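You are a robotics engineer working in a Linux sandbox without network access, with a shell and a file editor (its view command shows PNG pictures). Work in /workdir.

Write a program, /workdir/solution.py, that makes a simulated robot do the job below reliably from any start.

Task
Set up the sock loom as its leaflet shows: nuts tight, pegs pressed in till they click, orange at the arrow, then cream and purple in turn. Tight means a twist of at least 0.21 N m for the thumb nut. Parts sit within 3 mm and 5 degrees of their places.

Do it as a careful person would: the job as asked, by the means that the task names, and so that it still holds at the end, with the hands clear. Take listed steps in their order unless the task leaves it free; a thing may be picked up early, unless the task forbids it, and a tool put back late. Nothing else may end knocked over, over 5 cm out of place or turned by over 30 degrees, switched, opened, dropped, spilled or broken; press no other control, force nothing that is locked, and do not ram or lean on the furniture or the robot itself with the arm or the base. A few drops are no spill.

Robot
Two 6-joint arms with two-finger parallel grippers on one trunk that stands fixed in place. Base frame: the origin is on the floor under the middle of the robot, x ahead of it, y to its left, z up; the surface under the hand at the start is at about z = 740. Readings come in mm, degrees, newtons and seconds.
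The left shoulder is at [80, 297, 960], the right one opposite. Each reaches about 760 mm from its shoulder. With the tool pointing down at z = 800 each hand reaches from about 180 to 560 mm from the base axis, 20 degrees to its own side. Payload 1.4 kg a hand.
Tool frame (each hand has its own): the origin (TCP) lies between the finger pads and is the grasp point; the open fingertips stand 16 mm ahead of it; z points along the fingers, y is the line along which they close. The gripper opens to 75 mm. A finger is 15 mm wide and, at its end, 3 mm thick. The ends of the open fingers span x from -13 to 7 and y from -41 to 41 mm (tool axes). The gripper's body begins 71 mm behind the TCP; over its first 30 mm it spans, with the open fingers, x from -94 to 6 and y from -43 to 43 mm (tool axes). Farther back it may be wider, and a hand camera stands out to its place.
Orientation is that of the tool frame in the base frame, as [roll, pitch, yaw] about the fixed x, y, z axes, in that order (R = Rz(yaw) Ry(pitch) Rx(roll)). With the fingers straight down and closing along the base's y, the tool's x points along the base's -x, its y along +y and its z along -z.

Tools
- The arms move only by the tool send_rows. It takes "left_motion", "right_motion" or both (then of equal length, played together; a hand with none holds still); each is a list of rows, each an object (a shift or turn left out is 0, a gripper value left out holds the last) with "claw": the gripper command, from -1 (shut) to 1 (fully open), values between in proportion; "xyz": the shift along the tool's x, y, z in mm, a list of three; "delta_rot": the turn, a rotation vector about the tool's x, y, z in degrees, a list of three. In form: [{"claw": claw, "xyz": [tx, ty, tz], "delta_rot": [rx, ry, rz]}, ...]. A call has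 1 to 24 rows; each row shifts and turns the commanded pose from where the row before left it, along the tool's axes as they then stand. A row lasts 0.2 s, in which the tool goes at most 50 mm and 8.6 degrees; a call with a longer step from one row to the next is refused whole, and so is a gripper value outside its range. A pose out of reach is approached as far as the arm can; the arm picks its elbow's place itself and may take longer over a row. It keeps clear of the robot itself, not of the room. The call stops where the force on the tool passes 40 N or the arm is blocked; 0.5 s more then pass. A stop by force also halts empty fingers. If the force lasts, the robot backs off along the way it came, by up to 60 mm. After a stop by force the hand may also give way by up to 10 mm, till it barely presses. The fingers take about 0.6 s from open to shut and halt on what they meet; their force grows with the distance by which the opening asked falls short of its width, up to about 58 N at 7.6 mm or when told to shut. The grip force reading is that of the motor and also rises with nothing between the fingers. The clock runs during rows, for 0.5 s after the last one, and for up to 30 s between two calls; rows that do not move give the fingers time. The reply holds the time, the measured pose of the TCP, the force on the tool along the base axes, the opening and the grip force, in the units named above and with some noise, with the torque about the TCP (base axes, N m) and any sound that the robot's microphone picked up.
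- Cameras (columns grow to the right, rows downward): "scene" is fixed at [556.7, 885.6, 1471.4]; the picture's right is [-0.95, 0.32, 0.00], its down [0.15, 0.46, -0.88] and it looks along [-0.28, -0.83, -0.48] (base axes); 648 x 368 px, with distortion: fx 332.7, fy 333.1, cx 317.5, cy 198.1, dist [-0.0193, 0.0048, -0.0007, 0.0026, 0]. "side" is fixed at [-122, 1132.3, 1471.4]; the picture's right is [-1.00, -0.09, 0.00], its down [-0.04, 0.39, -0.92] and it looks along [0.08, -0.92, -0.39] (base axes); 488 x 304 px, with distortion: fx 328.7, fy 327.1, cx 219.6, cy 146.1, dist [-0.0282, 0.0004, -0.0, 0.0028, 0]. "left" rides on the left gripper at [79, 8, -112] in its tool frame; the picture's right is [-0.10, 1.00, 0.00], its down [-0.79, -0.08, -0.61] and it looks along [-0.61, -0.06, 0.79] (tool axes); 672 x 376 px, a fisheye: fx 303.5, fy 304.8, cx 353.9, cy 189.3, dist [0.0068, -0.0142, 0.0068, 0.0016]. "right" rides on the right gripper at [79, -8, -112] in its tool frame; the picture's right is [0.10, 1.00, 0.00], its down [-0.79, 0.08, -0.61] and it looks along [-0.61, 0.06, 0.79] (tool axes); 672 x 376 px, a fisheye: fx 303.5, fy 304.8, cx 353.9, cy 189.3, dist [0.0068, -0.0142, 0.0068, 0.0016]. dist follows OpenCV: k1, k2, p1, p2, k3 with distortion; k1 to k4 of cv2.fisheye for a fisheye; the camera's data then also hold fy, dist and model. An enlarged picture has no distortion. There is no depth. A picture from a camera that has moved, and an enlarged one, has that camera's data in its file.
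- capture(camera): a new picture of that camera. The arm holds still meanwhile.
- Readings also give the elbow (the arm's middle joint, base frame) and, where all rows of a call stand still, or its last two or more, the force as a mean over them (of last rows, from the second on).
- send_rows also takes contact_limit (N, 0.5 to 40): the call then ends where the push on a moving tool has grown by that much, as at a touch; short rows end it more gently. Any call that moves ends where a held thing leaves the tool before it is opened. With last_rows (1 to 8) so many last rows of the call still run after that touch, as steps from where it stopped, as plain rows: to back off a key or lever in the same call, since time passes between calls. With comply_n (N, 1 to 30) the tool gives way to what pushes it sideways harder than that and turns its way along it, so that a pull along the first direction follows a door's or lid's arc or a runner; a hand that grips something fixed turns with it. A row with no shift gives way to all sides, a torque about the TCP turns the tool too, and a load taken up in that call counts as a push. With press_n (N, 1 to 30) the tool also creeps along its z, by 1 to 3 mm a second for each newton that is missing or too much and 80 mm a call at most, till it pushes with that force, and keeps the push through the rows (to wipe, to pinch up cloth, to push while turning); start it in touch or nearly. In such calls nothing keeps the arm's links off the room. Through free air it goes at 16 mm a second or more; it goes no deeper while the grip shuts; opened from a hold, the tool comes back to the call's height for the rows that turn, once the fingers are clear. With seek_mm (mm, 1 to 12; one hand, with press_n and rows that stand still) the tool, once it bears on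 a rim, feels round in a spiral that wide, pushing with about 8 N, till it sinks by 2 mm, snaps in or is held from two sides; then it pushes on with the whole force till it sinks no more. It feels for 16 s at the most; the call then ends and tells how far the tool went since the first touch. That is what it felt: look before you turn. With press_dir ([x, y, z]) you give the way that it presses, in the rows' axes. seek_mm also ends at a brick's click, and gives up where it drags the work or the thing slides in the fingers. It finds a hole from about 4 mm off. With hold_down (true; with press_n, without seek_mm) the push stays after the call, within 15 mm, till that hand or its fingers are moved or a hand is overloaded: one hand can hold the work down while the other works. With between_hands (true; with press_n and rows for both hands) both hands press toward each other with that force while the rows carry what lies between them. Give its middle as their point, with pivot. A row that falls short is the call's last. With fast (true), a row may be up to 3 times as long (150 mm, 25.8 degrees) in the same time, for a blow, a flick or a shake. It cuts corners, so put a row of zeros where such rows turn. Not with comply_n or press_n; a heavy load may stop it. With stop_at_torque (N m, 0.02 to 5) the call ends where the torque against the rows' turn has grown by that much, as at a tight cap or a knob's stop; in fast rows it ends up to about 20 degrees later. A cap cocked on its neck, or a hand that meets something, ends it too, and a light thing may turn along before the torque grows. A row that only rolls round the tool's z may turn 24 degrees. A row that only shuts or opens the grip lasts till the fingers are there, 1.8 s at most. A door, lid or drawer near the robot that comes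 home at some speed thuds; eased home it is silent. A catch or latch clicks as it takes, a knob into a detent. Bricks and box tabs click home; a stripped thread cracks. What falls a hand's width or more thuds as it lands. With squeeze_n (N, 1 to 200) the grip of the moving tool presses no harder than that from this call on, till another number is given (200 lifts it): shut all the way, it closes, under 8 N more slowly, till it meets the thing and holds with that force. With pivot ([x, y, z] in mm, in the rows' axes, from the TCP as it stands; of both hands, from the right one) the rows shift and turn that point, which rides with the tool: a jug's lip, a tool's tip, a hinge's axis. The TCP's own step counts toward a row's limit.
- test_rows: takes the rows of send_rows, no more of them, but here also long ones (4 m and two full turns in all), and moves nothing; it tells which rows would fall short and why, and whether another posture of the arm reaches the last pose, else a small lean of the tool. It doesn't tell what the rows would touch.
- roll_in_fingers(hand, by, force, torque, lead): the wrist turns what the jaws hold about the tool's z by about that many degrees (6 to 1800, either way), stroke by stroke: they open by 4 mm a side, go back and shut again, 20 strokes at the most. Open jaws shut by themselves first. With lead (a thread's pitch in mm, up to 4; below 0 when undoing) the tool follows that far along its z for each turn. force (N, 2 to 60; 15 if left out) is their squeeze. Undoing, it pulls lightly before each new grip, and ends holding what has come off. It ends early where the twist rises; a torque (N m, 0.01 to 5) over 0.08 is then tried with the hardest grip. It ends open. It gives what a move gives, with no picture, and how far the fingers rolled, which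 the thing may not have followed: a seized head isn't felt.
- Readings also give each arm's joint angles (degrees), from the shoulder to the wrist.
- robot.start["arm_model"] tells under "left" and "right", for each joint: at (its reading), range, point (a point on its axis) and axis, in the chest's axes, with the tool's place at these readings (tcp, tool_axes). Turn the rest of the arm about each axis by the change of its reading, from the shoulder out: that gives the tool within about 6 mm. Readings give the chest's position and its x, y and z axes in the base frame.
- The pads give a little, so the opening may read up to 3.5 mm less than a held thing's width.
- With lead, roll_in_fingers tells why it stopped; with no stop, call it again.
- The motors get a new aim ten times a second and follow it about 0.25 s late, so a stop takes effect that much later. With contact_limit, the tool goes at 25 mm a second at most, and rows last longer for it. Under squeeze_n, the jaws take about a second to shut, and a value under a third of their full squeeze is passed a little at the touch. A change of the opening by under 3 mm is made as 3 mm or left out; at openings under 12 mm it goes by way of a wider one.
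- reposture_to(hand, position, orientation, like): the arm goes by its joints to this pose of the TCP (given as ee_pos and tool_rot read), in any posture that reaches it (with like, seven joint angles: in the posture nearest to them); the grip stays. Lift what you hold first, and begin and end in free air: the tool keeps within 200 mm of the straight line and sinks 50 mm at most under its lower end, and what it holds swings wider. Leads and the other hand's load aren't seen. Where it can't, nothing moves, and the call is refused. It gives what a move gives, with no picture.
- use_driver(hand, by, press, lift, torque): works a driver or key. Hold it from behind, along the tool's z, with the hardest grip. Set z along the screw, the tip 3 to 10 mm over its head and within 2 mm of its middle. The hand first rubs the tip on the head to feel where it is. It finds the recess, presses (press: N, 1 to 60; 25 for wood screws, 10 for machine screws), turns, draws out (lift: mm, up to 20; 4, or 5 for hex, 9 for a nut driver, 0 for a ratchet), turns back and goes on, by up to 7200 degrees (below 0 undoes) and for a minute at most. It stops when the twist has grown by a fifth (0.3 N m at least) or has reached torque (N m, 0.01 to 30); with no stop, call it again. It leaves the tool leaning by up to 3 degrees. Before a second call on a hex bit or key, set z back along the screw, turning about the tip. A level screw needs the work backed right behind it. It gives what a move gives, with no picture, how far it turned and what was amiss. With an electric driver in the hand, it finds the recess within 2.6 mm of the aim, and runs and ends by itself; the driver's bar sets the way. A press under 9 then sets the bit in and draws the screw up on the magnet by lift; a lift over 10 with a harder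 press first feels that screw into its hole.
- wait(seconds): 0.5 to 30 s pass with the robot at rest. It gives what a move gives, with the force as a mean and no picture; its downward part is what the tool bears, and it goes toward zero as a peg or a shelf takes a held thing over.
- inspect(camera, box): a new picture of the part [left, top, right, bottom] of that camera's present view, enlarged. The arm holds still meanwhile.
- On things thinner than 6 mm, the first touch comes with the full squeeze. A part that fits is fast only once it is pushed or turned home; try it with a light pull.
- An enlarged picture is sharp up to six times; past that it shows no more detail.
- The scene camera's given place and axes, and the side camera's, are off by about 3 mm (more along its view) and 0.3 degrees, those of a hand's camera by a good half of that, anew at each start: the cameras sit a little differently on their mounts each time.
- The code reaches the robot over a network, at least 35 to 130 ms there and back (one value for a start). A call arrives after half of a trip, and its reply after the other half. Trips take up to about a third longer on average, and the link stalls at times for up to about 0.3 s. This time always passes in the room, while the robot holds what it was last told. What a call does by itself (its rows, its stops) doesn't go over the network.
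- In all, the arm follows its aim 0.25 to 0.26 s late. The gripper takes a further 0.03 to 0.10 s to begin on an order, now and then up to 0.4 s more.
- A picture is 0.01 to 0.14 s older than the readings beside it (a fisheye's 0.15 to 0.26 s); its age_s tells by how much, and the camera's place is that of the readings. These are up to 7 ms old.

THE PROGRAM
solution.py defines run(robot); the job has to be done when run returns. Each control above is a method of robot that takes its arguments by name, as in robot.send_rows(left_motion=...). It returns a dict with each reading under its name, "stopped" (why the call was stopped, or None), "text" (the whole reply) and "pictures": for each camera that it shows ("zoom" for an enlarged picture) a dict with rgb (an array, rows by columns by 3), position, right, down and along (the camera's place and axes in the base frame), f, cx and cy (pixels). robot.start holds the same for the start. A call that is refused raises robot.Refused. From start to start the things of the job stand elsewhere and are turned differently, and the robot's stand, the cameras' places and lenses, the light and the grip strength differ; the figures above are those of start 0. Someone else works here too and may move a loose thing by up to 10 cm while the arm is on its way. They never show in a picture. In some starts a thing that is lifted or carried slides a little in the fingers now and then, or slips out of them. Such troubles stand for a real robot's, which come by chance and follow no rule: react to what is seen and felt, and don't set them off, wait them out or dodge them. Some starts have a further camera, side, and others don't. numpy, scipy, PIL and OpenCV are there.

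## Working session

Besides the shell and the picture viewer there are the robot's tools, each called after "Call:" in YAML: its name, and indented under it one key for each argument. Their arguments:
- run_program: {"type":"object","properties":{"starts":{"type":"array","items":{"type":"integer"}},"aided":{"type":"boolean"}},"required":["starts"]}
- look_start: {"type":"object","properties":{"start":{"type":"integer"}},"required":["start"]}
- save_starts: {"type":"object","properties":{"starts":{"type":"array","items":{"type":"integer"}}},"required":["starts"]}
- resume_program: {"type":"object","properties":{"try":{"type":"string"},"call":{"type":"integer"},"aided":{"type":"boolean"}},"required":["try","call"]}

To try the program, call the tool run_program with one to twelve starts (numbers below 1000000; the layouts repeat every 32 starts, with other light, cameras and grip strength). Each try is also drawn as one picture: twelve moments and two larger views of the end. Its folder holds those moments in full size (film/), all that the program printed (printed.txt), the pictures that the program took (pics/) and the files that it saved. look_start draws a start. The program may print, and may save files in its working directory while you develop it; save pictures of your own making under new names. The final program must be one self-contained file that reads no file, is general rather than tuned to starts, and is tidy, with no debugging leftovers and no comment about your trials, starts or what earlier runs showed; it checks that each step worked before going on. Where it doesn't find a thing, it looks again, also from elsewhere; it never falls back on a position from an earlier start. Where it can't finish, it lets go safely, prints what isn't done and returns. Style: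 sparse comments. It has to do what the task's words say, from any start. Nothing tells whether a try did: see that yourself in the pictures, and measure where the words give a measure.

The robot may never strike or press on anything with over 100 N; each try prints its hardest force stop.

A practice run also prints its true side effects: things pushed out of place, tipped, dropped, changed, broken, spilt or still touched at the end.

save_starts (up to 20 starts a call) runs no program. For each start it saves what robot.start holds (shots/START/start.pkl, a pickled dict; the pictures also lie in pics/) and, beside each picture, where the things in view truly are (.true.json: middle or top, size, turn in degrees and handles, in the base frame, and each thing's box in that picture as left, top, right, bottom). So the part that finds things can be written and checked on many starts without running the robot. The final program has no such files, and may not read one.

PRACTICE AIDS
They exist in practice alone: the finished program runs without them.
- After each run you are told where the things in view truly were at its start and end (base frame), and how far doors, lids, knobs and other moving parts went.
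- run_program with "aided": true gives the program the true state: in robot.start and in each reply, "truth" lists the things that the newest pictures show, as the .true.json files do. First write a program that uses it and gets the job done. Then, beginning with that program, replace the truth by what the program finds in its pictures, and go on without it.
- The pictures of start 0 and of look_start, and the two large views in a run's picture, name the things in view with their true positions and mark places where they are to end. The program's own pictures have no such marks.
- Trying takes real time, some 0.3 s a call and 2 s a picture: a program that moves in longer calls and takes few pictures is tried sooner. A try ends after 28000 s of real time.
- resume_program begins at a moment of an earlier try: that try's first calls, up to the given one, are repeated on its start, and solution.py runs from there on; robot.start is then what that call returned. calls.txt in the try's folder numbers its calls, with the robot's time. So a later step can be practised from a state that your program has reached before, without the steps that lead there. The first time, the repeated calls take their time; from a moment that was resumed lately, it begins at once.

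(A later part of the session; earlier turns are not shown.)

```bash
cd /workdir && sed -n 1,300p src/g_job.py
```

```text
# ---------------------------------------------------------------- the job

PEG_HOLES = np.vstack([RAIL_HOLES, (0, 119, RAIL_Z), (0, -119, RAIL_Z)])
PLACES = {'brown': STUDS, 'brass': STUDS, 'orange': PEG_HOLES[[0]], 'purple': PEG_HOLES[[2, 4, 6, 7, 9, 11, 13]],
          'cream': PEG_HOLES[[1, 3, 5, 8, 10, 12, 14, 15]]}
NAMES = {'brown': 'bridge', 'brass': 'thumb nut', 'orange': 'orange peg', 'purple': 'purple peg', 'cream': 'cream peg'}
HOVER = 34.0
STROKE_STEP = 7.5
END_ON = -36.0  # the swing at which a held peg hides behind its head
NUT_TOP = RAIL_Z + 15
TIGHT = 0.38  # N m over the free-running twist, with a margin for the joints' friction


def part(hole):
    """Which part a peg hole is in: 0 for the rails, 1 or -1 for a bridge."""
    return int(np.sign(hole[1])) if abs(hole[0]) < 10 else 0


def nearest(places, point):
    return min(places, key=lambda place: norm((place - point)[:2]))


def in_loom(peg):
    tip = peg.foot()
    return peg.standing() and norm((nearest(PEG_HOLES, tip) - tip)[:2]) < 9 and tip[2] < RAIL_Z


class Job:
    def __init__(self, robot):
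        self.things = [peg_in(hole, None, 0.0) for hole in RACK_HOLES]
        self.arms = [Arm(robot, hand, self.things) for hand in SIDE]
        self.arm = self.arms[1]
        self.rng = np.random.default_rng(0)
        self.troubles = Trouble, robot.Refused
        self.failed, self.tight, self.presses, self.unclicked = [], [], [], []
        self.grasp, self.relays, self.fitters = None, 0, {}

    def use(self, arm):
        if arm is not self.arm:
            self.arm.travel(PARK)
            self.arm, arm.cov = arm, arm.cov + np.diag(4 * BOARD_DRIFT) ** 2

    def loose(self, colour):
        return [t for t in self.things if t.colour == colour and not t.fixed]

    def open_places(self, colour):
        fitted = [t.p for t in self.things if t.fixed and t.colour == colour]
        return [place for place in PLACES[colour] if all(norm((place - p)[:2]) > 6 for p in fitted)]

    def places_for(self, thing):
        """Pegs that look alike click either in the rails or in a bridge, so each tries the rails first."""
        places = self.open_places(thing.colour)
        if thing.kind != 'peg':
            return places
        untried = [hole for hole in places if part(hole) not in thing.refused] or places
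        return [hole for hole in untried if not part(hole)] or untried

    def fix(self, thing):
        thing.fixed = True
        self.things.append(thing)

    def forget(self, gone):
        self.things[:] = [t for t in self.things if t not in gone]

    # -- knowing where things are

    def observe(self):
        view = self.arm.look()
        if norm(np.sqrt(np.diag(view.cov)[:3])) < 8:
            self.note_standing(view)
            self.note_lying(view)
        return view

    def note_standing(self, view):
        sites = [(hole, None) for hole in RACK_HOLES] + [(hole, c) for c in PEG_COLOURS for hole in self.open_places(c)]
        for hole, due in sites:
            if unit(view.pos - hole)[2] < 0.6 or not view.sees(hole + lathe((0, 7))).all():
                continue
            there = [t for t in self.things if t.standing() and norm((t.p - hole)[:2]) < 5]
            if hole_shade(view, hole, np.eye(3), 4.2) < 0.6:
                self.forget(there)
            elif view.sees(hole + 44 * UP) and (there or due):
                peg = standing_peg(view, hole)
                if due and peg.colour == due:
                    peg = max((fit(view, peg_in(hole + z * UP, due), (1, 1, 2), (2, 2, 2), (2.5, 1.5, 1, 0.8)) for z in (0, 6)),
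                              key=lambda t: t.score)
                if peg.score > max([t.score for t in there], default=0.7) and due in (None, peg.colour):
                    peg.refused = sum((t.refused for t in there), ())
                    self.forget(there)
                    self.things.append(peg)

    def note_lying(self, view):
        lying = [t for t in self.things if not t.fixed and not t.standing()]
        shown = {t: view.sees(t.beads()[:, :3]).mean() * (unit(view.pos - t.p)[2] > 0.6) for t in lying}
        raised = [t for t in self.things if t not in lying and t.colour]
        if self.arm.held:
            raised.append(self.arm.held.carried(*self.arm.pose()))
        screens = view.project(np.vstack([STUDS] + [t.beads()[:, :3] for t in raised]))

        def screened(thing, reach):
            return norm(screens - view.project(thing.middle()), axis=1).min() < reach * view.scale(thing.middle())

        missing = [t for t in lying if shown[t] == 1 and not screened(t, 25)]
        for thing in lying_things(view, [t for t in lying if shown[t] > 0.7]):
            rivals = [t for t in self.things if t in lying and overlap(t, thing) > 5]
            same = any(alike(t, thing) for t in rivals)
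            if screened(thing, 7):
                continue
            missing = [t for t in missing if t not in rivals]
            if same or all(thing.score > t.score - 0.05 or shown[t] == 1 and norm(t.middle() - thing.middle()) > 7 for t in rivals):
                thing.refused = sum((t.refused for t in rivals if t.colour == thing.colour), ())
                self.forget(rivals)
                self.things.append(thing)
        self.forget(missing)

    def scan(self, targets, distance=310):
        views = []
        for target in targets:
            patch = target + np.stack(grid((-55, 0, 55), (-55, 0, 55), [0]), -1)
            if views and np.any([v.sees(patch) & (unit(v.pos - patch)[:, 2] > 0.8) for v in views], 0).all():
                continue
            arms = sorted(self.arms, key=lambda arm: norm((arm.base() - target)[:2]) - 170 * (arm is self.arm))
            for arm, away in itertools.product(arms, (distance, 0.8 * distance)):
                q = arm.viewpoint(target, away, self.rng)
                if q is not None:
                    self.use(arm)
                    arm.travel(q)
                    views.append(self.observe())
                    break
        return views

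    def survey(self, side, distance=310):
        self.scan([np.array([x, side * y, 757.0]) + self.rng.uniform(-1, 1, 3) * [310 - distance, 310 - distance, 0] / 2
                   for y in (400, 290, 180, 60) for x in (-165, -50, 75)], distance)

    def search(self, near):
        offsets = [(0, 0, 0), (-75, -75, 0), (75, -75, 0), (75, 75, 0), (-75, 75, 0)]
        self.scan(np.clip(near + np.array(offsets), (-190, -440, 757), (110, 410, 757)), 280)

    # -- choosing

    def fitting(self, arm, thing):
        key = arm.hand, thing.colour, thing.refused
        if key not in self.fitters:
            self.fitters[key] = fitter(arm, thing.colour, self.places_for(thing))
        return self.fitters[key]

    def choose(self, arm, thing, direct, like=None, limit=np.inf):
        """The cheapest grasp from which the thing can be fitted directly, or else just moved."""
        grasp = grasps(thing, direct)
        grasp = some(grasp, grasp.cost < limit)
        cost = grasp.cost + sum(7 * np.exp(-(apart(grasp, p, R) / 2) ** 2) for hand, p, R in self.failed if hand == arm.hand)
        cost = cost + effort(arm, grasp.p, grasp.R, grasp.opening)
        if thing.kind == 'peg' and in_loom(thing):
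            cost = cost + (lever(grasp.R, PEG_PAD) / 35) ** 2
        elif direct and np.isfinite(cost).any():
            ok = np.argsort(cost)[:min(np.isfinite(cost).sum(), 250)]
            cost, rest = np.full(len(cost), np.inf), cost[ok] + self.fitting(arm, thing)(thing, some(grasp, ok))
            cost[ok] = rest
        stay = 0 if like is None else 4 * apart(grasp, like.p, like.R)
        return some(grasp._replace(cost=cost), (cost + stay).argmin())

    def best_rest(self, arm, held, grasp):
        """Where to lay the thing down so that one of the arms can fit it from there."""
        cost, p, R, lying = rests(arm, held, grasp.by_head, grasp.opening)
        middle = np.mean([other.base()[1] for other in self.arms])
        best = np.inf, None, None, None
        for k in np.argsort(cost + 2.5 * self.rng.gumbel(size=len(cost)))[:50]:
            if cost[k] < best[0]:
                there = lying.carried(p[k], R[k])
                onward = min(self.choose(other, there, True, limit=1.5).cost for other in self.arms)
                total = cost[k] + min(onward, 60 + abs(there.p[1] - middle) / 20)
                best = min(best, (total, p[k], R[k], lying), key=lambda option: option[0])
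        return best

    def advance(self, colour):
        """Fits one thing of this colour, or brings one to where it can be fitted from."""
        self.fitters.clear()
        things = [t for t in self.loose(colour) if in_loom(t)] or self.loose(colour)
        ways = [(self.choose(arm, t, True), arm, t) for t in things for arm in self.arms]
        ways.sort(key=lambda way: way[0].cost + (way[1] is not self.arm) - 5 * min(way[2].score, 0.8) - 5 * bool(way[2].refused))
        for grasp, arm, thing in ways:
            cost, direct = grasp.cost, True
            for carrier in self.arms if cost > 22 and not in_loom(thing) else ():
                carry = self.choose(carrier, thing, False)
                if carry.cost + 12 < cost:
                    total = carry.cost + self.best_rest(carrier, in_hand(thing, carry), carry)[0] + 6 + 5 * self.relays
                    if total < cost:
                        cost, grasp, arm, direct = total, carry, carrier, False
            if np.isfinite(cost):
                break
        else:
            raise Trouble('no %s can be taken' % NAMES[colour])
        self.take(arm, thing, grasp, direct)
        self.relays = 0 if direct else self.relays + 1
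        if in_loom(thing):
            arm.heard = ''
            arm.grip(0)
            if self.seat(nearest(PEG_HOLES, thing.p)):
                return
        arm.rise(14, step=4)
        arm.rise(16)
        if not direct:
            self.lay()
        elif thing.kind == 'peg':
            self.fit_peg()
        else:
            self.fit_on_stud()

    # -- handling

    def take(self, arm, thing, grasp, direct):
        self.use(arm)
        for _ in range(4):
            self.grasp = grasp
            if abs(arm.opening - max(grasp.opening, 48)) > 3:
                arm.grip(max(grasp.opening, 48))
            arm.travel(arm.joints(grasp.p + HOVER * UP, grasp.R))
            self.observe()
            near = [t for t in self.loose(thing.colour) if norm(t.middle() - thing.middle()) < 25 and in_loom(t) == in_loom(thing)]
            if not near:
                raise Trouble('the %s is not where it was' % NAMES[thing.colour])
            thing = min(near, key=lambda t: norm(t.middle() - thing.middle()))
            grasp = self.choose(arm, thing, direct, grasp)
            if not np.isfinite(grasp.cost):
                raise Trouble('the %s cannot be taken as planned' % NAMES[thing.colour])
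            if apart(grasp, self.grasp.p, self.grasp.R) < 1.6:
                break
        else:
            raise Trouble('no steady plan for the grasp')
        self.grasp = grasp
        arm.line(grasp.p + 17 * UP, grasp.R, step=8, claw=grasp.opening)
        arm.settle(grasp.p + 17 * UP, grasp.R, PEG_PAD, tol=1.0, tries=3)
        arm.line(grasp.p + 0.7 * UP, grasp.R, step=2.5)
        if norm(arm.settle(grasp.p, grasp.R, PEG_PAD, tol=0.9, tries=3)[:3]) > 3.5:
            raise Trouble('the fingers do not get down')
        p, R = arm.pose()
        arm.grip(0, 25)
        if not 7 < arm.opening < grasp.opening - 3:
            raise Trouble('the fingers did not shut on the %s' % NAMES[thing.colour])
        self.forget([thing])
        arm.held = in_hand(thing, grasp._replace(p=p, R=R))

    def check_load(self, depth_sd=0.2):
        arm = self.arm
        swings = range(-45, 46, 15) if arm.held.kind == 'peg' else (-14, 0, 14)
        if arm.measure(depth_sd=depth_sd) < 0.85 and arm.measure(swings, 2.0) < CLEAR_FIT:
            raise Trouble('the %s is not to be made out in the fingers' % NAMES[arm.held.colour])

    def release(self, opening):
        self.arm.held = None
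        self.arm.grip(opening)
        self.arm.rise(HOVER)

    def lay(self):
        arm = self.arm
        cost, p, R, lying = self.best_rest(arm, arm.held, self.grasp)
        if not np.isfinite(cost):
            raise Trouble('there is no room to lay it down')
        turn = logm(arm.held.R @ lying.R.T)
        path = np.array([p + R @ (lying.foot() - lying.moved(lying.p, expm(turn * t) @ lying.R).foot()) for t in np.linspace(1, 0, 10)])
        arm.travel(arm.joints(path[0] + 20 * UP, R))
        self.observe()
        arm.line(path[0] + 8 * UP, R, step=6)
        if norm(turn) > 0.03:
            arm.grip(0, 8)
        arm.line(path[0] + UP, R, step=2.5)
        arm.follow(arm.joints(path + 0.7 * UP, np.broadcast_to(R, (len(path), 3, 3))))
        self.things.append(lying.carried(*arm.pose()))
        self.release(self.grasp.opening)
        self.observe()

    def swipe(self, goal):
        arm = self.arm
        path, R, out, gain = plan_swipe(arm, goal)
        arm.travel(arm.joints(path[0] + 7 * out + 16 * UP, R))
        self.observe()
        arm.grip(0, 5)
        arm.line(path[0] + 7 * out + UP, R, step=3)
        arm.settle(path[0] + 7 * out, R, PEG_PAD, tol=1.0, tries=2)
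        path = np.vstack([path[0] + 3 * out, path])
        ahead = np.outer(np.linspace(0, 3, len(path)).clip(0, 1), arm.strain(arm.held.foot(), -0.6 * out))
        arm.follow(arm.joints(path, np.broadcast_to(R, (len(path), 3, 3))), ahead)
        arm.settle(path[-1], R, PEG_PAD, tol=1.2, tries=2)
        arm.line(path[-1] + 5 * out, R, step=3)
        arm.grip(0)
        arm.held = arm.held.swung(gain)
        arm.rise(25)
        found = arm.measure(np.linspace(-gain, 15 * np.sign(gain), 7), 2.0) > CLEAR_FIT
        if not found or swing(arm.held) < -22:
            arm.held = arm.held.swung(END_ON - swing(arm.held) if gain > 0 else 0)
            raise Trouble('the peg is not to be made out in the fingers')

    def aim(self, last):
        """Swings the peg until a hole can take it; gives that hole and the hand's yaw, or None if none is in reach."""
        arm, holes = self.arm, self.places_for(self.arm.held)
        for swipes in range(5):
            cost, yaw = insertions(arm, holes, arm.held.p, [swing(arm.held)])
            swiped = swipe_costs(insertions(arm, holes, arm.held.p, PEG_LEANS)[0].min(0))
            if cost.min() < swiped.min() + 3 + 2 * swipes or not np.isfinite(swiped.min()) or swipes == 4:
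```

```bash
cd /workdir && sed -n 300,600p src/g_job.py
```

```text
            if cost.min() < swiped.min() + 3 + 2 * swipes or not np.isfinite(swiped.min()) or swipes == 4:
                break
            self.swipe(PEG_LEANS[swiped.argmin()])
        k = np.argmin(cost[:, 0] - [2 * np.array_equal(hole, last) for hole in holes])
        return (holes[k], yaw[k, 0]) if np.isfinite(cost[k, 0]) else (None, None)

    def fit_peg(self):
        arm, hole, offset = self.arm, None, np.zeros(2)
        for attempt in range(14):
            last, (hole, yaw) = hole, self.aim(hole)
            if hole is None:
                return self.lay()
            again, b = np.array_equal(hole, last), swing(arm.held)
            R = arm.upright(tool(yaw, b))
            arm.travel(arm.joints(hole + (15 if again else 21) * UP - R @ arm.held.foot(), R), claw=0, squeeze_n=200)
            view = arm.look()
            self.check_load()
            if abs(swing(arm.held) - b) > 6:
                continue
            spot = min([hole] + list(view.on_plane(dark_spots(view)[:, :2], RAIL_Z)), key=lambda P: 2.5 if P is hole else norm(P - hole))
            offset = offset * again + (attempt > 2) * self.rng.normal(0, 0.5, 2)
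            off = self.enter(spot, yaw, offset)
            if off is not None:
                offset = np.clip(0.6 * offset - (0.3, 0.5) * np.clip(off[:2], -3, 3), -1.6, 1.6)
            elif self.seat(spot):
                return
            arm.line(arm.pose()[0] + (RAIL_Z + 12 - arm.tip()[2]) * UP, step=4)
        raise Trouble('the peg does not go in')

    def enter(self, hole, yaw, offset):
        """Lands the tip tilted beyond the hole, drags it in and straightens it; gives how far off it is, unless it sank."""
        arm, axes = self.arm, rot('z', yaw)
        out, across, _ = axes.T
        R, tip, t = arm.upright(tool(yaw, swing(arm.held))), arm.held.foot(), np.linspace(0, 1, 5)[1:, None]
        leaning, shift = expm(-across * np.radians(8) * (1 - np.vstack([0, t]))) @ R, axes[:, :2] @ offset
        start = hole + shift + 2 * out - leaning[0] @ tip
        arm.heard = ''
        arm.line(start + 8 * UP, leaning[0], step=6, rest=0)
        arm.line(start + 3 * UP, leaning[0], step=2.5)
        arm.settle(start + 3 * UP, leaning[0], tip, tol=0.7, weights=(1, 1, 0.5, 0.3, 0.3, 0.1), tries=4)
        arm.line(start - 2 * UP, leaning[0], step=2)
        drag = arm.joints(start - 2 * UP - t * (6 * out + 2 * UP), leaning[[0] * 4])
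        straighten = arm.joints(hole + (1 - t) * shift - (4 + 3 * t) * UP - (4 - 3 * t) * out - leaning[1:] @ tip, leaning[1:])
        arm.follow(np.vstack([drag, straighten]), arm.strain(tip, -2 * UP))
        held, view = arm.held, arm.look()
        seen = arm.measure(view=view) > 0.6
        off = (arm.tip() - hole) @ axes
        arm.held = arm.held if off[2] > -5 else held
        sunk = 'snap' in arm.heard or off[2] < -1.7 and norm(off[:2]) < 3.2 and (seen or off[2] < -7)
        return None if sunk else off

    def press(self, hole):
        """Pushes harder and harder until the peg clicks; tells whether it slid down with nothing to hold it."""
        arm = self.arm
        tip, R, loose = arm.held.foot(), arm.pose()[1], False
        most = min(31, 18 / np.abs(arm.strain(tip, UP)).max())
        for force in np.r_[4:most:4, most]:
            if 'snap' in arm.heard or loose and force > 16:
                break
            arm.push(tip, force)
            off = arm.tip() - hole
            loose = loose or force <= 8 and off[2] < -8.5 - force / 5
            if norm(logm(arm.pose()[1] @ R.T)) > 0.2 or norm(off[:2]) > 5 + force / 3 or off[2] < -16 - force / 2:
                break
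        arm.push(tip, force / 3)
        arm.push(tip, 0)
        return loose

    def seat(self, hole):
        """Presses the peg home, or leaves it for a fresh grip. False if it has drawn it out, as this part does not hold it."""
        arm, key = self.arm, tuple(nearest(PEG_HOLES, hole))
        loose = self.press(hole)
        self.presses.append(key)
        peg, hopeless = peg_in(hole, arm.held.colour), self.presses.count(key) > 5 or len(arm.held.refused) > 4
        if 'snap' not in arm.heard and not hopeless and (loose or self.presses.count(key) > 2):
            if arm.comes_free():
                arm.held.refused += (part(hole),)
                self.presses = [other for other in self.presses if other != key]
                self.fitters.clear()
                return False
            arm.line(arm.pose()[0] - 9 * UP, step=2)
        peg.refused, peg.fixed = arm.held.refused, 'snap' in arm.heard or hopeless
        if hopeless and 'snap' not in arm.heard:
            self.unclicked.append(peg)
        if not peg.fixed:
            peg.p, peg.score = peg.p + 3 * UP, 0.5
        self.things.append(peg)
        self.release(25)
        return True

    def fit_on_stud(self):
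        arm, kind = self.arm, self.arm.held.kind
        self.check_load(2.0)
        options = [(stud, p, R, cost) for stud in self.places_for(arm.held) for p, R, cost in seatings(kind, stud)]
        turned = np.array([R @ arm.held.R.T for _, _, R, _ in options])
        cost = effort(arm, np.array([option[1] for option in options]) - turned @ arm.held.p, turned, self.grasp.opening, (4, 14))
        if not np.isfinite(cost.min()):
            raise Trouble('the %s cannot be brought to a stud' % kind)
        stud, _, pose, _ = options[np.argmin(cost + [option[3] for option in options])]

        def hand(height, aside=np.zeros(3), twist=0.0):
            R = rot('z', twist) @ pose @ arm.held.R.T
            return stud + aside + height * UP - R @ arm.held.foot(), R

        for attempt in range(12):
            if attempt % 3 == 0:
                arm.travel(arm.joints(*hand(14 if attempt else 20)))
                arm.look()
                self.check_load()
            aside = rot('z', 137 * attempt) @ [0.25 * np.sqrt(attempt), 0, 0]
            arm.line(*hand(3, aside), step=3)
            arm.settle(*hand(3, aside), arm.held.foot(), tol=0.5, weights=(1, 1, 0.5, 0.5, 0.5, 0.6), tries=4)
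            arm.line(*hand(-6.5, aside), step=2)
            if arm.tip()[2] < stud[2] - 3.8:
                break
        else:
            raise Trouble('the %s does not go onto the stud' % kind)
        if kind == 'nut':
            arm.line(*hand(-9), step=2)
            seated = arm.held.moved(stud + 7.5 * UP, np.eye(3))
        else:
            for twist in (0, 2, -2, 3.5, -3.5, 5, -5):
                arm.line(*hand(-19, twist=twist), step=2.5)
                if arm.tip()[2] < RAIL_Z - 3:
                    break
            else:
                raise Trouble('the bridge does not go between the rails')
            arm.line(*hand(-27), step=2.5)
            seated = arm.held.moved(stud - 14 * UP, rot('z', -90 * np.sign(stud[1])))
        arm.push(arm.held.foot(), 0)
        self.fix(seated)
        self.release(self.grasp.opening)

    def tighten(self, stud):
        nut = next(t for t in self.things if t.fixed and t.kind == 'nut' and norm((t.p - stud)[:2]) < 6)
        arm = max(self.arms, key=lambda arm: strokes(arm, stud + UP)[0])
        _, turns, pad = strokes(arm, stud + UP)
        if turns is None:
            raise Trouble('the nut is out of reach')
        self.use(arm)
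        turns = rot('z', -np.arange(0, 10 * len(turns) - 9, STROKE_STEP / 2)) @ turns[0]

        def joints(steps, lift=0.0):
            return arm.joints(nut.p + (lift - 5) * UP - turns[steps] @ pad, turns[steps])

        arm.grip(44)
        arm.travel(joints(0, 25))
        arm.look()
        arm.line(nut.p - 5 * UP - turns[0] @ pad, turns[0], step=3)
        readings, total, strained = [], 0, 0
        while total < 12 * 360:
            arm.settle(nut.p - 5 * UP - turns[0] @ pad, turns[0], pad, tol=1.4, tries=3)
            arm.grip(0, 48 if strained else 28)
            if not 22 < arm.opening < 31:
                raise Trouble('the fingers missed the nut')
            k = 0
            while k < len(turns) - 2:
                steps = np.arange(k, min(k + (2 if strained else 25 if total < 4 * 360 else 11), len(turns)), 1 if strained else 2)[1:]
                turned = (steps[-1] - k) * STROKE_STEP / 2
                nut.p[2] = max(NUT_TOP, nut.p[2] - turned / 360)
                arm.follow(joints(steps), slack=10, rest=1)
                k, total = steps[-1], total + turned
                twist = arm.twist - (np.percentile(readings, 40) if len(readings) > 4 else 0.15)
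                if twist > TIGHT and strained:
                    self.tight.append(tuple(stud))
                    nut.p[2] = NUT_TOP
                    arm.play([arm.motor], rest=2)
                    return self.release(44)
                if twist > 0.12 and not strained:
                    arm.grip(0, 48)
                strained = 6 if twist > 0.12 else max(strained - 1, 0)
                readings += [arm.twist] * (not strained)
            arm.grip(44)
            arm.follow(joints(np.r_[k:0:-2, 0]))
        raise Trouble('the nut does not tighten')

    def recover(self):
        arm = self.arm
        arm.sync()
        self.fitters.clear()
        near = arm.pose()[0] if self.grasp is None or arm.held else self.grasp.p
        if self.grasp is not None:
            self.failed.append((arm.hand, self.grasp.p, self.grasp.R))
        if arm.held and arm.opening > 5:
            tip = arm.tip()
            on_loom = np.all(np.abs(tip[:2]) < (50, 200)) and tip[2] < (RAIL_Z - 1 if arm.held.kind == 'peg' else STUD_Z - 1)
            if not on_loom or arm.comes_free():
                arm.rise(12, step=3)
                arm.rise(20)
                arm.sync()
                return self.lay()
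            arm.line(arm.pose()[0] - 9 * UP, step=2)
        self.release(arm.opening + 10 if arm.opening < 30 else arm.opening)
        arm.sync()
        self.search(near)

    def attempt(self, action, *arguments):
        """Runs one step, and after trouble gets the hand empty and clear again."""
        for step in [lambda: action(*arguments)] + [self.recover] * 4:
            try:
                step()
                break
            except self.troubles as trouble:
                print('Trouble:', trouble)
        self.grasp = None if self.arm.held is None else self.grasp
        return self.arm.held is None

    def get_ready(self):
        for arm in self.arms:
            arm.sync()
        for arm in self.arms:
            self.use(arm)
            arm.calibrate()

    def complete(self, colour):
        """Fills all places of this colour; tells whether that worked."""
        searches = 0
        for _ in range(6 * len(PLACES[colour]) + 10):
            slack = [stud for stud in STUDS if colour == 'brass' and tuple(stud) not in self.tight
                     and not any(np.array_equal(stud, place) for place in self.open_places(colour))]
            if slack:
                step = self.tighten, slack[0]
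            elif not self.open_places(colour):
                return True
            elif self.loose(colour):
                step = self.advance, colour
            elif searches < 6:
                searches += 1
                step = self.survey, (1, -1)[(colour == 'cream') == searches % 2], 260
            else:
                break
            if not self.attempt(*step):
                break
        return False

    def review(self):
        """Looks over the loom and reopens the place of any peg whose hole shows empty."""
        for y in (-80, 80):
            for view in self.scan([np.array([0.0, y, RAIL_Z])], 270):
                spots = view.on_plane(dark_spots(view)[:, :2], RAIL_Z)
                self.forget([t for t in self.things if t.fixed and t.kind == 'peg' and np.any(norm((spots - t.p)[:, :2], axis=1) < 2)])

    def work(self):
        for _ in range(3):
            try:
                self.get_ready()
                break
            except self.troubles as trouble:
                print('Trouble:', trouble)
        else:
            return
        for side in (-1, 1):
            self.attempt(self.survey, side)
        if all(self.complete(colour) for colour in PLACES):
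            self.attempt(self.review)
            all(self.complete(colour) for colour in PEG_COLOURS)

    def finish(self):
        arm = self.arm
        for step in ([lambda: self.release(arm.opening + 12)] if arm.held else []) + [lambda: arm.travel(PARK)]:
            with contextlib.suppress(*self.troubles):
                step()
        missing = ['%d x %s not fitted' % (len(self.open_places(c)), NAMES[c]) for c in PLACES if self.open_places(c)]
        missing += ['a thumb nut not tight'] * (2 - len(self.tight)) + ['a %s did not click' % NAMES[t.colour] for t in self.unclicked]
        print('Not done: ' + '; '.join(missing) if missing else 'The loom is set up.')


def run(robot):
    job = Job(robot)
    job.work()
    job.finish()
```

```bash
cd /workdir && cat src/c_view.py src/d_find.py
```

```text
# ---------------------------------------------------------------- pictures

MAT_HUE = np.array([-0.1, 0.05])
CONTRAST = np.array([[0.33, 1.5, 0.6], [0.33, 0, -1.2], [0.33, -1.5, 0.6]], np.float32)


def sample(image, uv):
    flat = np.asarray(uv, np.float32).reshape(-1, 2)
    padded = np.pad(flat, ((0, -len(flat) % 512 + 512), (0, 0))).reshape(-1, 512, 2)
    out = cv2.remap(image, padded, None, cv2.INTER_LINEAR, borderMode=cv2.BORDER_REPLICATE)
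    return out.reshape((-1,) + image.shape[2:])[:len(flat)].reshape(np.shape(uv)[:-1] + image.shape[2:])


def ramp(value, zero, one):
    return np.clip((value - zero) / (one - zero), 0, 1)


class View:
    def __init__(self, picture, mount, opening):
        self.rgb = cv2.GaussianBlur(picture['rgb'].astype(np.float32), (0, 0), 0.8)
        self.f, self.centre = picture['f'], np.array([picture['cx'], picture['cy']])
        self.pos, self.axes = mount
        free = np.zeros(self.rgb.shape[:2], np.uint8)
        free[3:-3, 3:-3] = 1
        pieces = [(finger(z) + [0, opening / 2, 0]) * [1, s, 1] for z in ((16, 0, -12), (-12, -33, -60)) for s in (1, -1)]
        for piece in pieces + [block(-97, 8, -62, 62, -60, -100)]:
            cv2.fillConvexPoly(free, cv2.convexHull(self.project(piece).astype(np.int32)), 0)
        self.free = cv2.erode(free, np.ones((int(self.f / 45) | 1,) * 2, np.uint8)).astype(np.float32)

    def balance(self, tint):
        """Takes the camera's colour cast from the mat, if enough of it shows, and returns it."""
        logs = np.log(self.rgb + 8)
        hue = logs[..., ::2] - logs[..., 1:2] - MAT_HUE
        P = np.stack(grid(range(-195, 135, 8), range(-400, 400, 8), [MAT_Z]), -1)
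        seen = sample(hue, self.project(P[self.sees(P) & (floor_at(P) == MAT_Z)]))
        seen = seen[(np.abs(seen).max(1, initial=0) < 0.2) & (seen[:, 0] - seen[:, 1] < 0.17)]
        tint = np.median(seen, 0) if len(seen) > 100 else tint
        red, blue = np.moveaxis((hue - tint + MAT_HUE).astype(np.float32), -1, 0)
        warm = red - blue
        self.like = {
            'purple': ramp(red + blue, 0.1, 0.45) * ramp(blue, 0, 0.12), 'orange': ramp(red, 0.4, 0.6) * ramp(blue, -0.3, -0.5),
            'cream': ramp(warm, -0.08, 0.03) * ramp(warm, 0.5, 0.35) * ramp(red + blue, 0.1, 0),
            'brass': np.maximum(ramp(blue, -0.5, -0.8) * ramp(red, 0.55, 0.4), ramp(self.rgb[..., :2].min(2), 225, 245)),
            'brown': ramp(red, 0.02, 0.12) * ramp(red + blue, -0.1, -0.03) * ramp(blue, 0.15, 0.03) * ramp(red, 0.7, 0.55)}
        return tint

    def scale(self, P):
        return self.f / max((P - self.pos) @ self.axes[:, 2], 30.0)

    def project(self, P):
        X = (P - self.pos) @ self.axes
        return X[..., :2] / np.maximum(X[..., 2:], 1.0) * self.f + self.centre

    def sees(self, P):
        return sample(self.free, self.project(P)) > 0.99

    def on_plane(self, uv, z):
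        d = (np.asarray(uv, float) - self.centre) / self.f
        ray = np.concatenate([d, np.ones(d.shape[:-1] + (1,))], -1) @ self.axes.T
        return self.pos + ray * ((z - self.pos[2]) / np.minimum(ray[..., 2:], -1e-3))


def pixel_jacobian(f, pos, axes, P, pivot):
    """Pixels of P, and how they move as P shifts and turns about pivot."""
    X = (P - pos) @ axes
    depth = np.maximum(X[:, 2], 30.0)
    uv = X[:, :2] / depth[:, None]
    D = np.zeros((len(P), 2, 3))
    D[:, 0, 0] = D[:, 1, 1] = 1
    D[:, :, 2] = -uv
    D = D * (f / depth)[:, None, None] @ axes.T
    return uv * f, np.concatenate([D, np.cross((P - pivot)[:, None], D)], 2)


def dark_spots(view):
    red = view.rgb[..., 0]
    size = int(np.clip(15 * view.f / max(view.pos[2] - RAIL_Z, 90), 15, 121)) | 1
    ground = cv2.morphologyEx(red, cv2.MORPH_CLOSE, np.ones((size, size), np.uint8))
    t = np.radians(np.arange(0, 360, 15))
    spots = []
    for level in (0.62, 0.75):
        for contour in cv2.findContours((red < level * ground).astype(np.uint8), cv2.RETR_LIST, cv2.CHAIN_APPROX_NONE)[0]:
            area = cv2.contourArea(contour)
            if not 15 < area < size * size or len(contour) < 8:
                continue
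            (x, y), (a, b), turn = cv2.fitEllipse(contour)
            known = any(np.hypot(x - s[0], y - s[1]) < a / 2 for s in spots)
            if known or abs(area / (np.pi * a * b / 4 + 1e-9) - 1) > 0.08 or a < 0.33 * b:
                continue
            pad = 3 + 0.08 * a
            ring = np.c_[(a / 2 + pad) * np.cos(t), (b / 2 + pad) * np.sin(t)] @ rot('z', turn)[:2, :2].T + [x, y]
            rim = sample(view.rgb, ring)
            inside = ring.min() > 0 and np.all(ring.max(0) < np.array(red.shape[::-1]) - 1)
            if inside and np.all(rim[:, 0] > 0.93 * rim[:, 2]) and rim[:, 0].min() > 0.55 * np.median(rim[:, 0]):
                spots.append((x, y, b))
    return np.array(spots).reshape(-1, 3)


def hole_misfit(view, seen, holes):
    """How the holes' pixels move with the camera, and how far off they are, both in units of their noise."""
    uv, J = pixel_jacobian(view.f, view.pos, view.axes, holes, view.pos)
    return -J.reshape(-1, 6) / 0.3, (seen - view.centre - uv).ravel() / 0.3


def edge_misfit(view, cov, reach):
    """The same for the top edges of the bright wood and the dark mat, where they are foreseen well enough."""
    P, out = EDGES[:, :3], EDGES[:, 3:]
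    sight = unit(view.pos - P)
    useful = view.sees(P) & (sight[:, 2] > 0.45) & ((P[:, 2] > MAT_Z) | ((sight * out).sum(1) < -0.05))
    P, out = P[useful], out[useful]
    uv, J = pixel_jacobian(view.f, view.pos, view.axes, P, view.pos)
    normals = unit(apply(J[..., :3], np.cross(UP, out)))[:, ::-1] * [1, -1]
    scale = (normals * apply(J[..., :3], out)).sum(1)
    J = -np.einsum('ij,ijk->ik', normals, J) / scale[:, None]
    t = np.arange(-reach - 0.4, reach + 0.41, 0.1)
    light = sample(view.rgb[..., 0], view.project(P[:, None] + t[:, None] * out[:, None])) + 14
    drop = (light[:, :-8] - light[:, 8:]) / light.max(1, keepdims=True) * np.where(P[:, 2:] > MAT_Z, 1, -1)
    k = drop.argmax(1)
    good = (drop.max(1) > 0.05 * np.abs(scale).clip(1, 3)) & (k > 0) & (k < drop.shape[1] - 1) & ((J @ cov * J).sum(1) < 2.5 ** 2)
    noise = np.hypot(0.5, 0.8 / scale)
    return (J / noise[:, None])[good], (t[k + 4] / noise)[good]


def match_holes(view, cov, spots):
    """Pairs dark spots with the kit's holes, growing each guess as far as one camera pose explains it."""
    info = np.linalg.inv(cov)

    def predict(d, P):
        pos = view.pos + d[:3]
        uv, J = pixel_jacobian(view.f, pos, expm(d[3:]) @ view.axes, P, pos)
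        return uv + view.centre, -J

    def fit(pairs, d, steps):
        seen, holes = np.array(pairs).T
        for _ in range(steps):
            uv, J = predict(d, HOLES[holes])
            J, r = J.reshape(-1, 6) / 0.3, (spots[seen, :2] - uv).ravel() / 0.3
            post = np.linalg.inv(info + J.T @ J)
            step = post @ (J.T @ r - info @ d)
            step /= max(1.0, norm(step[3:]) / 0.2)
            d = d + step
        return d, post, np.sum((r - J @ step) ** 2) + d @ info @ d

    def distances(d, post):
        uv, J = predict(d, HOLES)
        S = J @ post @ J.transpose(0, 2, 1)
        S = S + np.eye(2) * (0.6 + 0.05 * np.sqrt(S[:, 0, 0] + S[:, 1, 1]))[:, None, None] ** 2
        r = spots[:, None, :2] - uv
        m = np.einsum('ijk,jkl,ijl->ij', r, np.linalg.inv(S), r)
        m[:, (HOLES - view.pos - d[:3]) @ view.axes[:, 2] < 40] = np.inf
        return m, np.log(np.linalg.det(S))

    first = distances(np.zeros(6), cov)[0]
    guesses = []
    for i in np.argsort(1e3 * (first.min(1) > 16) - spots[:, 2])[::max(1, len(spots) // 5)]:
        for j in np.nonzero(first[i] < 16)[0]:
            if any((i, j) in pairs for _, pairs in guesses):
                continue
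            pairs, d = [(i, j)], np.zeros(6)
            while True:
                d, post, misfit = fit(pairs, d, 3 if len(pairs) < 3 else 1)
                m, spread = distances(d, post)
                m[[a for a, _ in pairs]] = m[:, [b for _, b in pairs]] = np.inf
                if misfit > 60 + 8 * len(pairs) or m.min() > 14:
                    break
                pairs.append(np.unravel_index(np.where(m <= 14, m + spread, np.inf).argmin(), m.shape))
            d, post, misfit = fit(pairs, d, 3)
            guesses.append((9 * len(pairs) - misfit / 2 + np.linalg.slogdet(post @ info)[1] / 2, pairs))
    guesses.sort(key=lambda g: -g[0])
    if not guesses or any(score > guesses[0][0] - 5 and not set(pairs) & set(guesses[0][1]) for score, pairs in guesses[1:]):
        return 0.0, []
    return guesses[0]


# ---------------------------------------------------------------- finding things

PEG_COLOURS = ('orange', 'purple', 'cream')
LEAST = {'orange': 0.42, 'purple': 0.42, 'cream': 0.6, 'brass': 0.55, 'brown': 0.5}


def outline(view, pieces, step):
    """Points along the silhouette of convex pieces, and their outward normals in the picture."""
    hulls = []
    for P in pieces:
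        uv = view.project(P)
        order = cv2.convexHull(uv.astype(np.float32), returnPoints=False)[:, 0]
        side = np.roll(uv[order], -1, 0) - uv[order]
        length = norm(side, axis=1) + 1e-9
        hulls.append((P[order], uv[order], side[:, ::-1] * [1, -1] / length[:, None], length))
    points, normals = [], []
    for P, _, out, length in hulls:
        ends = np.cumsum(length)
        along = np.arange(step / 2, min(ends[-1], 4000), step)
        k = np.searchsorted(ends, along)
        Q = P[k] + (np.roll(P, -1, 0) - P)[k] * (1 - (ends[k] - along) / length[k])[:, None]
        beside = view.project(Q) + 1.5 * out[k]
        bare = np.all([(beside @ n.T - (uv * n).sum(1)).max(1) > 0 for _, uv, n, _ in hulls], 0)
        points.append(Q[bare])
        normals.append(out[k][bare])
    return np.vstack(points), np.vstack(normals)


def find_edges(view, P, normals, reach, colour):
    """Along each normal: the offset of the likeliest edge of something of this colour, its strength and its sidedness."""
    t = np.arange(-int(reach) - 3, int(reach) + 4)
    uv = view.project(P)[:, None] + normals[:, None] * t[:, None]
    S, like = sample(view.rgb, uv) + 14, sample(view.like[colour], uv)
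    slope = norm((S[:, 2:] - S[:, :-2]) / S.mean(1, keepdims=True) @ CONTRAST, axis=2)
    before, here, after = slope[:, 1:-3], slope[:, 2:-2], slope[:, 3:-1]
    inside, outside = like[:, :-6], like[:, 6:]
    merit = here / (here + 0.1) * (here >= before) * (here > after) * (0.3 + inside) * (1.3 - 0.8 * outside)
    pick = np.arange(len(P)), (merit * np.exp(-0.5 * (t[3:-3] / reach) ** 2)).argmax(1)
    bulge = np.maximum(2 * here[pick] - before[pick] - after[pick], 1e-6)
    offset = t[3:-3][pick[1]] + np.clip(0.5 * (after[pick] - before[pick]) / bulge, -0.5, 0.5)
    return offset, ramp(here[pick], 0.015, 0.08) * (merit[pick] > 0), (inside - outside)[pick]


def trace(view, thing, shifts, turns, reaches):
    """Moves the thing's silhouette onto the picture's edges; the score is the share of it that finds them."""
    scale = view.scale(thing.middle())
    spread = np.zeros((6, 6))
    spread[:3, :3], spread[3:, 3:] = shifts, np.radians(turns)
    found, x = thing.moved(thing.p, thing.R), np.zeros(6)
    found.score = 0.0
    for reach in reaches:
        P, normals = outline(view, [place(found.p, found.R, s) for s in SHAPES[thing.kind]], max(1.5, 1.2 * scale))
        seen = view.sees(P)
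        found.seen = seen.mean() if len(P) else 0.0
        if found.seen < 0.4:
            return found
        P, normals, reach = P[seen], normals[seen], max(2.0, reach * scale)
        offset, strength, _ = find_edges(view, P, normals, reach, thing.colour)
        J = np.einsum('ij,ijk->ik', normals, pixel_jacobian(view.f, view.pos, view.axes, P, found.p)[1]) @ spread
        step, noise = np.zeros(6), max(0.7, 0.3 * scale)
        for width in (reach, reach / 2, reach / 3, reach / 4):
            weight = strength / (1 + ((offset - J @ step) / max(width, noise)) ** 2) ** 2 / (1.5 * noise) ** 2
            step = np.linalg.solve(J.T * weight @ J + np.eye(6), J.T * weight @ offset - x)
        x = x + step
        found.p, found.R = thing.p + (spread @ x)[:3], expm((spread @ x)[3:]) @ thing.R
    found.score = np.mean(strength * np.exp(-0.5 * ((offset - J @ step) / noise) ** 2))
    return found


def fit(view, thing, shift_sd, turn_sd, reaches=(5, 3, 2, 1.2, 0.8)):
    found = trace(view, thing, np.diag(shift_sd), np.diag(turn_sd), reaches)
    core = found.beads()[:, :3]
    core = core[view.sees(core)]
    found.score *= ramp(sample(view.like[thing.colour], view.project(core)).mean(), 0.15, 0.6) if len(core) else 0.0
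    return found


def peg_frame(towards_ball):
    z = unit(towards_ball)
    x = unit(np.cross([0.36, 0.48, 0.8], z))
    return np.array([x, np.cross(z, x), z]).T


def on_floor(view, uv, height):
    for z in (RAIL_Z, RACK_Z, PLATE_Z, MAT_Z, TABLE_Z):
        P = view.on_plane(uv, z + height)
        if floor_at(P) >= z:
            break
    return P


def bars(view, colours):
    """Middles, directions and colours of peg-sized bars in the picture, as seen from above."""
    corners = view.on_plane(np.argwhere(view.free[::24, ::24])[:, ::-1] * 24, MAT_Z + 7)[:, :2]
    low = np.clip(np.maximum(corners.min(0), view.pos[:2] - 300), (-260, -500), (100, 400))
    high = np.maximum(np.minimum(np.minimum(corners.max(0), view.pos[:2] + 300), (185, 470)), low + 60)
    X, Y = np.meshgrid(np.arange(low[0], high[0]), np.arange(low[1], high[1]))
    P = np.stack([X, Y, np.full(X.shape, MAT_Z + 7)], -1)
    uv = view.project(P)
    over_table = on_table(view.on_plane(uv, TABLE_Z + 7), -4)
    valid = (view.sees(P) & over_table & (unit(view.pos - P)[..., 2] > 0.6)).astype(np.float32)
    image = np.log(sample(view.rgb, uv) + 14) @ CONTRAST
    gx, gy = (cv2.Sobel(image, -1, a, 1 - a, scale=0.25) for a in (1, 0))
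    xx, xy, yy = (gx * gx).sum(2), (gx * gy).sum(2), (gy * gy).sum(2)
    likes = [sample(view.like[c], uv) * valid for c in colours]
    U, V = np.meshgrid(np.arange(-32, 33), np.arange(-32, 33))
    angles, best, which = np.radians(np.arange(0, 180, 9)), np.zeros(X.shape, np.float32), np.zeros(X.shape + (2,), int)
    for turn, a in enumerate(angles):
        c, s = float(np.cos(a)), float(np.sin(a))
        along, across = U * c + V * s, V * c - U * s

        def mean(values, mask):
            return cv2.filter2D(values, -1, mask.astype(np.float32) / mask.sum(), borderType=cv2.BORDER_CONSTANT)

        def edges(i, j):
            slope = np.sqrt(np.abs(xx * i * i + 2 * xy * i * j + yy * j * j)) - 0.5 * np.sqrt(np.abs(xx * j * j - 2 * xy * i * j + yy * i * i))
            return cv2.dilate(slope.clip(0) / (slope.clip(0) + 0.06) * valid, np.ones((3, 3), np.uint8))

        flank, end = edges(-s, c), edges(c, s)
        flanks = np.minimum(*[mean(flank, (np.abs(along) < 20) & (np.abs(across - d) < 0.8)) for d in (6, -6)])
        ends = np.minimum(*[mean(end, (np.abs(along - d) < 1.5) & (np.abs(across) < 3)) for d in (26, -26)])
        for colour, like in enumerate(likes):
            score = (flanks + 0.5 * ends) * mean(like, (np.abs(along) < 24) & (np.abs(across) < 3.5))
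            which[score > best] = turn, colour
            best = np.maximum(best, score)
    peaks = np.argwhere((best > 0.4) & (best == cv2.dilate(best, np.ones((11, 11), np.uint8))))
    for i, j in sorted(peaks, key=lambda peak: -best[tuple(peak)])[:22]:
        a, colour = which[i, j]
        yield P[i, j], np.array([np.cos(angles[a]), np.sin(angles[a]), 0]), colours[colour]


def lying_peg(view, middle, way, colour):
    head, collar = on_floor(view, view.project(middle + 19 * way), HEAD), on_floor(view, view.project(middle - 15 * way), 7.5)
    return fit(view, Thing('peg', colour, head, peg_frame(head - collar)), (4, 4, 0.4), (1.5, 1.5, 10))


def tilted(view, level):
    """The thing as found lying level, unless it fits clearly better when propped up on something."""
    if not 0.7 * LEAST[level.colour] < level.score < 0.85:
        return level
    free = fit(view, level, (5, 5, 4), (14, 14, 8), (5, 3, 2, 1.2, 0.8))
    ray = (view.pos - free.middle()) / (view.pos - free.middle())[2]
    spheres = free.beads()
    free.p = free.p - ray * (box_gap(spheres[:, :3], GROUND) - spheres[:, 3] + 0.4).min()
    free = fit(view, free, (2, 2, 0.5), (6, 6, 4), (2, 1.2, 0.8))
    return free if free.score > level.score + 0.08 and norm(logm(free.R @ level.R.T)[:2]) < 0.6 else level


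def peg_in(hole, colour, score=1.0):
    return Thing('peg', colour, hole - PEG_COLLAR * UP, np.eye(3), score)


def standing_peg(view, hole):
    core = view.project(peg_in(hole, None).beads()[:7, :3])
    colour = next((c for c in PEG_COLOURS[:2] if sample(view.like[c], core).mean() > 0.5), 'cream')
    return peg_in(hole, colour, max(0.01, fit(view, peg_in(hole, colour), (0.8, 0.8, 1), (1, 1, 1), (2.5, 1.5, 1, 0.8)).score))


def blobs(view, colour, width, z):
    size = int(width * view.f / max(view.pos[2] - z, 100)) | 1
    mask = cv2.morphologyEx(((view.like[colour] > 0.5) * view.free).astype(np.uint8), cv2.MORPH_OPEN, np.ones((size, size), np.uint8))
    for contour in cv2.findContours(mask, cv2.RETR_EXTERNAL, cv2.CHAIN_APPROX_NONE)[0]:
        (x, y), (a, b), turn = cv2.minAreaRect(view.on_plane(contour[:, 0], z)[:, :2].astype(np.float32))
        if on_table(np.array([x, y]), 0):
            yield np.array([x, y, z]), max(a, b), min(a, b), turn + 90 * (b > a)


def lying_nut(view, middle):
    return fit(view, Thing('nut', 'brass', on_floor(view, view.project(middle), 10) + 5 * UP, np.eye(3)), (5, 5, 0.4), (1, 1, 1))


def lying_bridge(view, middle, turn):
    guess = Thing('bridge', 'brown', on_floor(view, view.project(middle), 6) + rot('z', turn) @ [-20, 0, 6], rot('z', turn))
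    found = tilted(view, fit(view, guess, (6, 6, 0.4), (1, 1, 8), (9, 6, 4, 2, 1.2, 0.8)))
    ways = [found, found.moved(found.at(40, 0, 0), found.R @ rot('z', 180))]
    return min(ways, key=lambda t: hole_shade(view, t.p, t.R, 3.8) + hole_shade(view, t.at(HOLE_SPAN, 0, 0), t.R, 4.2))


def lying_thing(view, kind, colour, middle, way):
    if kind == 'bridge':
        return lying_bridge(view, middle, heading(way))
    if kind == 'nut':
        return tilted(view, lying_nut(view, middle))
    return max((tilted(view, lying_peg(view, middle, s * way, colour)) for s in (1, -1)), key=lambda t: t.score)


def hole_shade(view, p, R, radius):
    """Brightness within a would-be hole against that round it."""
    inner, outer = (sample(view.rgb, view.project(place(p, R, lathe((0, r))))).mean() + 5 for r in (0.55 * radius, radius + 2.5))
    return inner / outer


def overlap(a, b):
    A, B = a.beads(), b.beads()
    return (A[:, None, 3] + B[:, 3] - norm(A[:, None, :3] - B[:, :3], axis=2)).max()


def alike(a, b):
    return a.colour == b.colour and norm(a.p - b.p) < 8


def lying_things(view, known):
    guesses = [(t.kind, t.colour, t.middle(), t.R[:, 2 if t.kind == 'peg' else 0]) for t in known]
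    guesses += [('peg', colour, middle, way) for middle, way, colour in bars(view, PEG_COLOURS)]
    for middle, length, width, _ in blobs(view, 'brass', 4, MAT_Z + 8):
        if 14 < width and length < 75:
            guesses.append(('nut', 'brass', middle, UP))
    for middle, length, width, turn in blobs(view, 'brown', 12, MAT_Z + 8):
        if 25 < width < 75 and 60 < length < 125:
            guesses.append(('bridge', 'brown', middle, rot('z', turn)[:, 0]))
    kept = []
    for thing in sorted((lying_thing(view, *guess) for guess in guesses), key=lambda t: -t.score * (1 + t.seen)):
        if any(t.colour == thing.colour and norm(t.middle() - thing.middle()) < 7 for t in known):
            credible = thing.score > LEAST[thing.colour] - 0.1 and thing.seen > 0.6
        else:
            credible = thing.score > LEAST[thing.colour] and thing.seen > 0.9
        if credible and on_table(thing.middle(), 3) and all(overlap(thing, other) < 5 for other in kept):
            kept.append(thing)
    return kept
```

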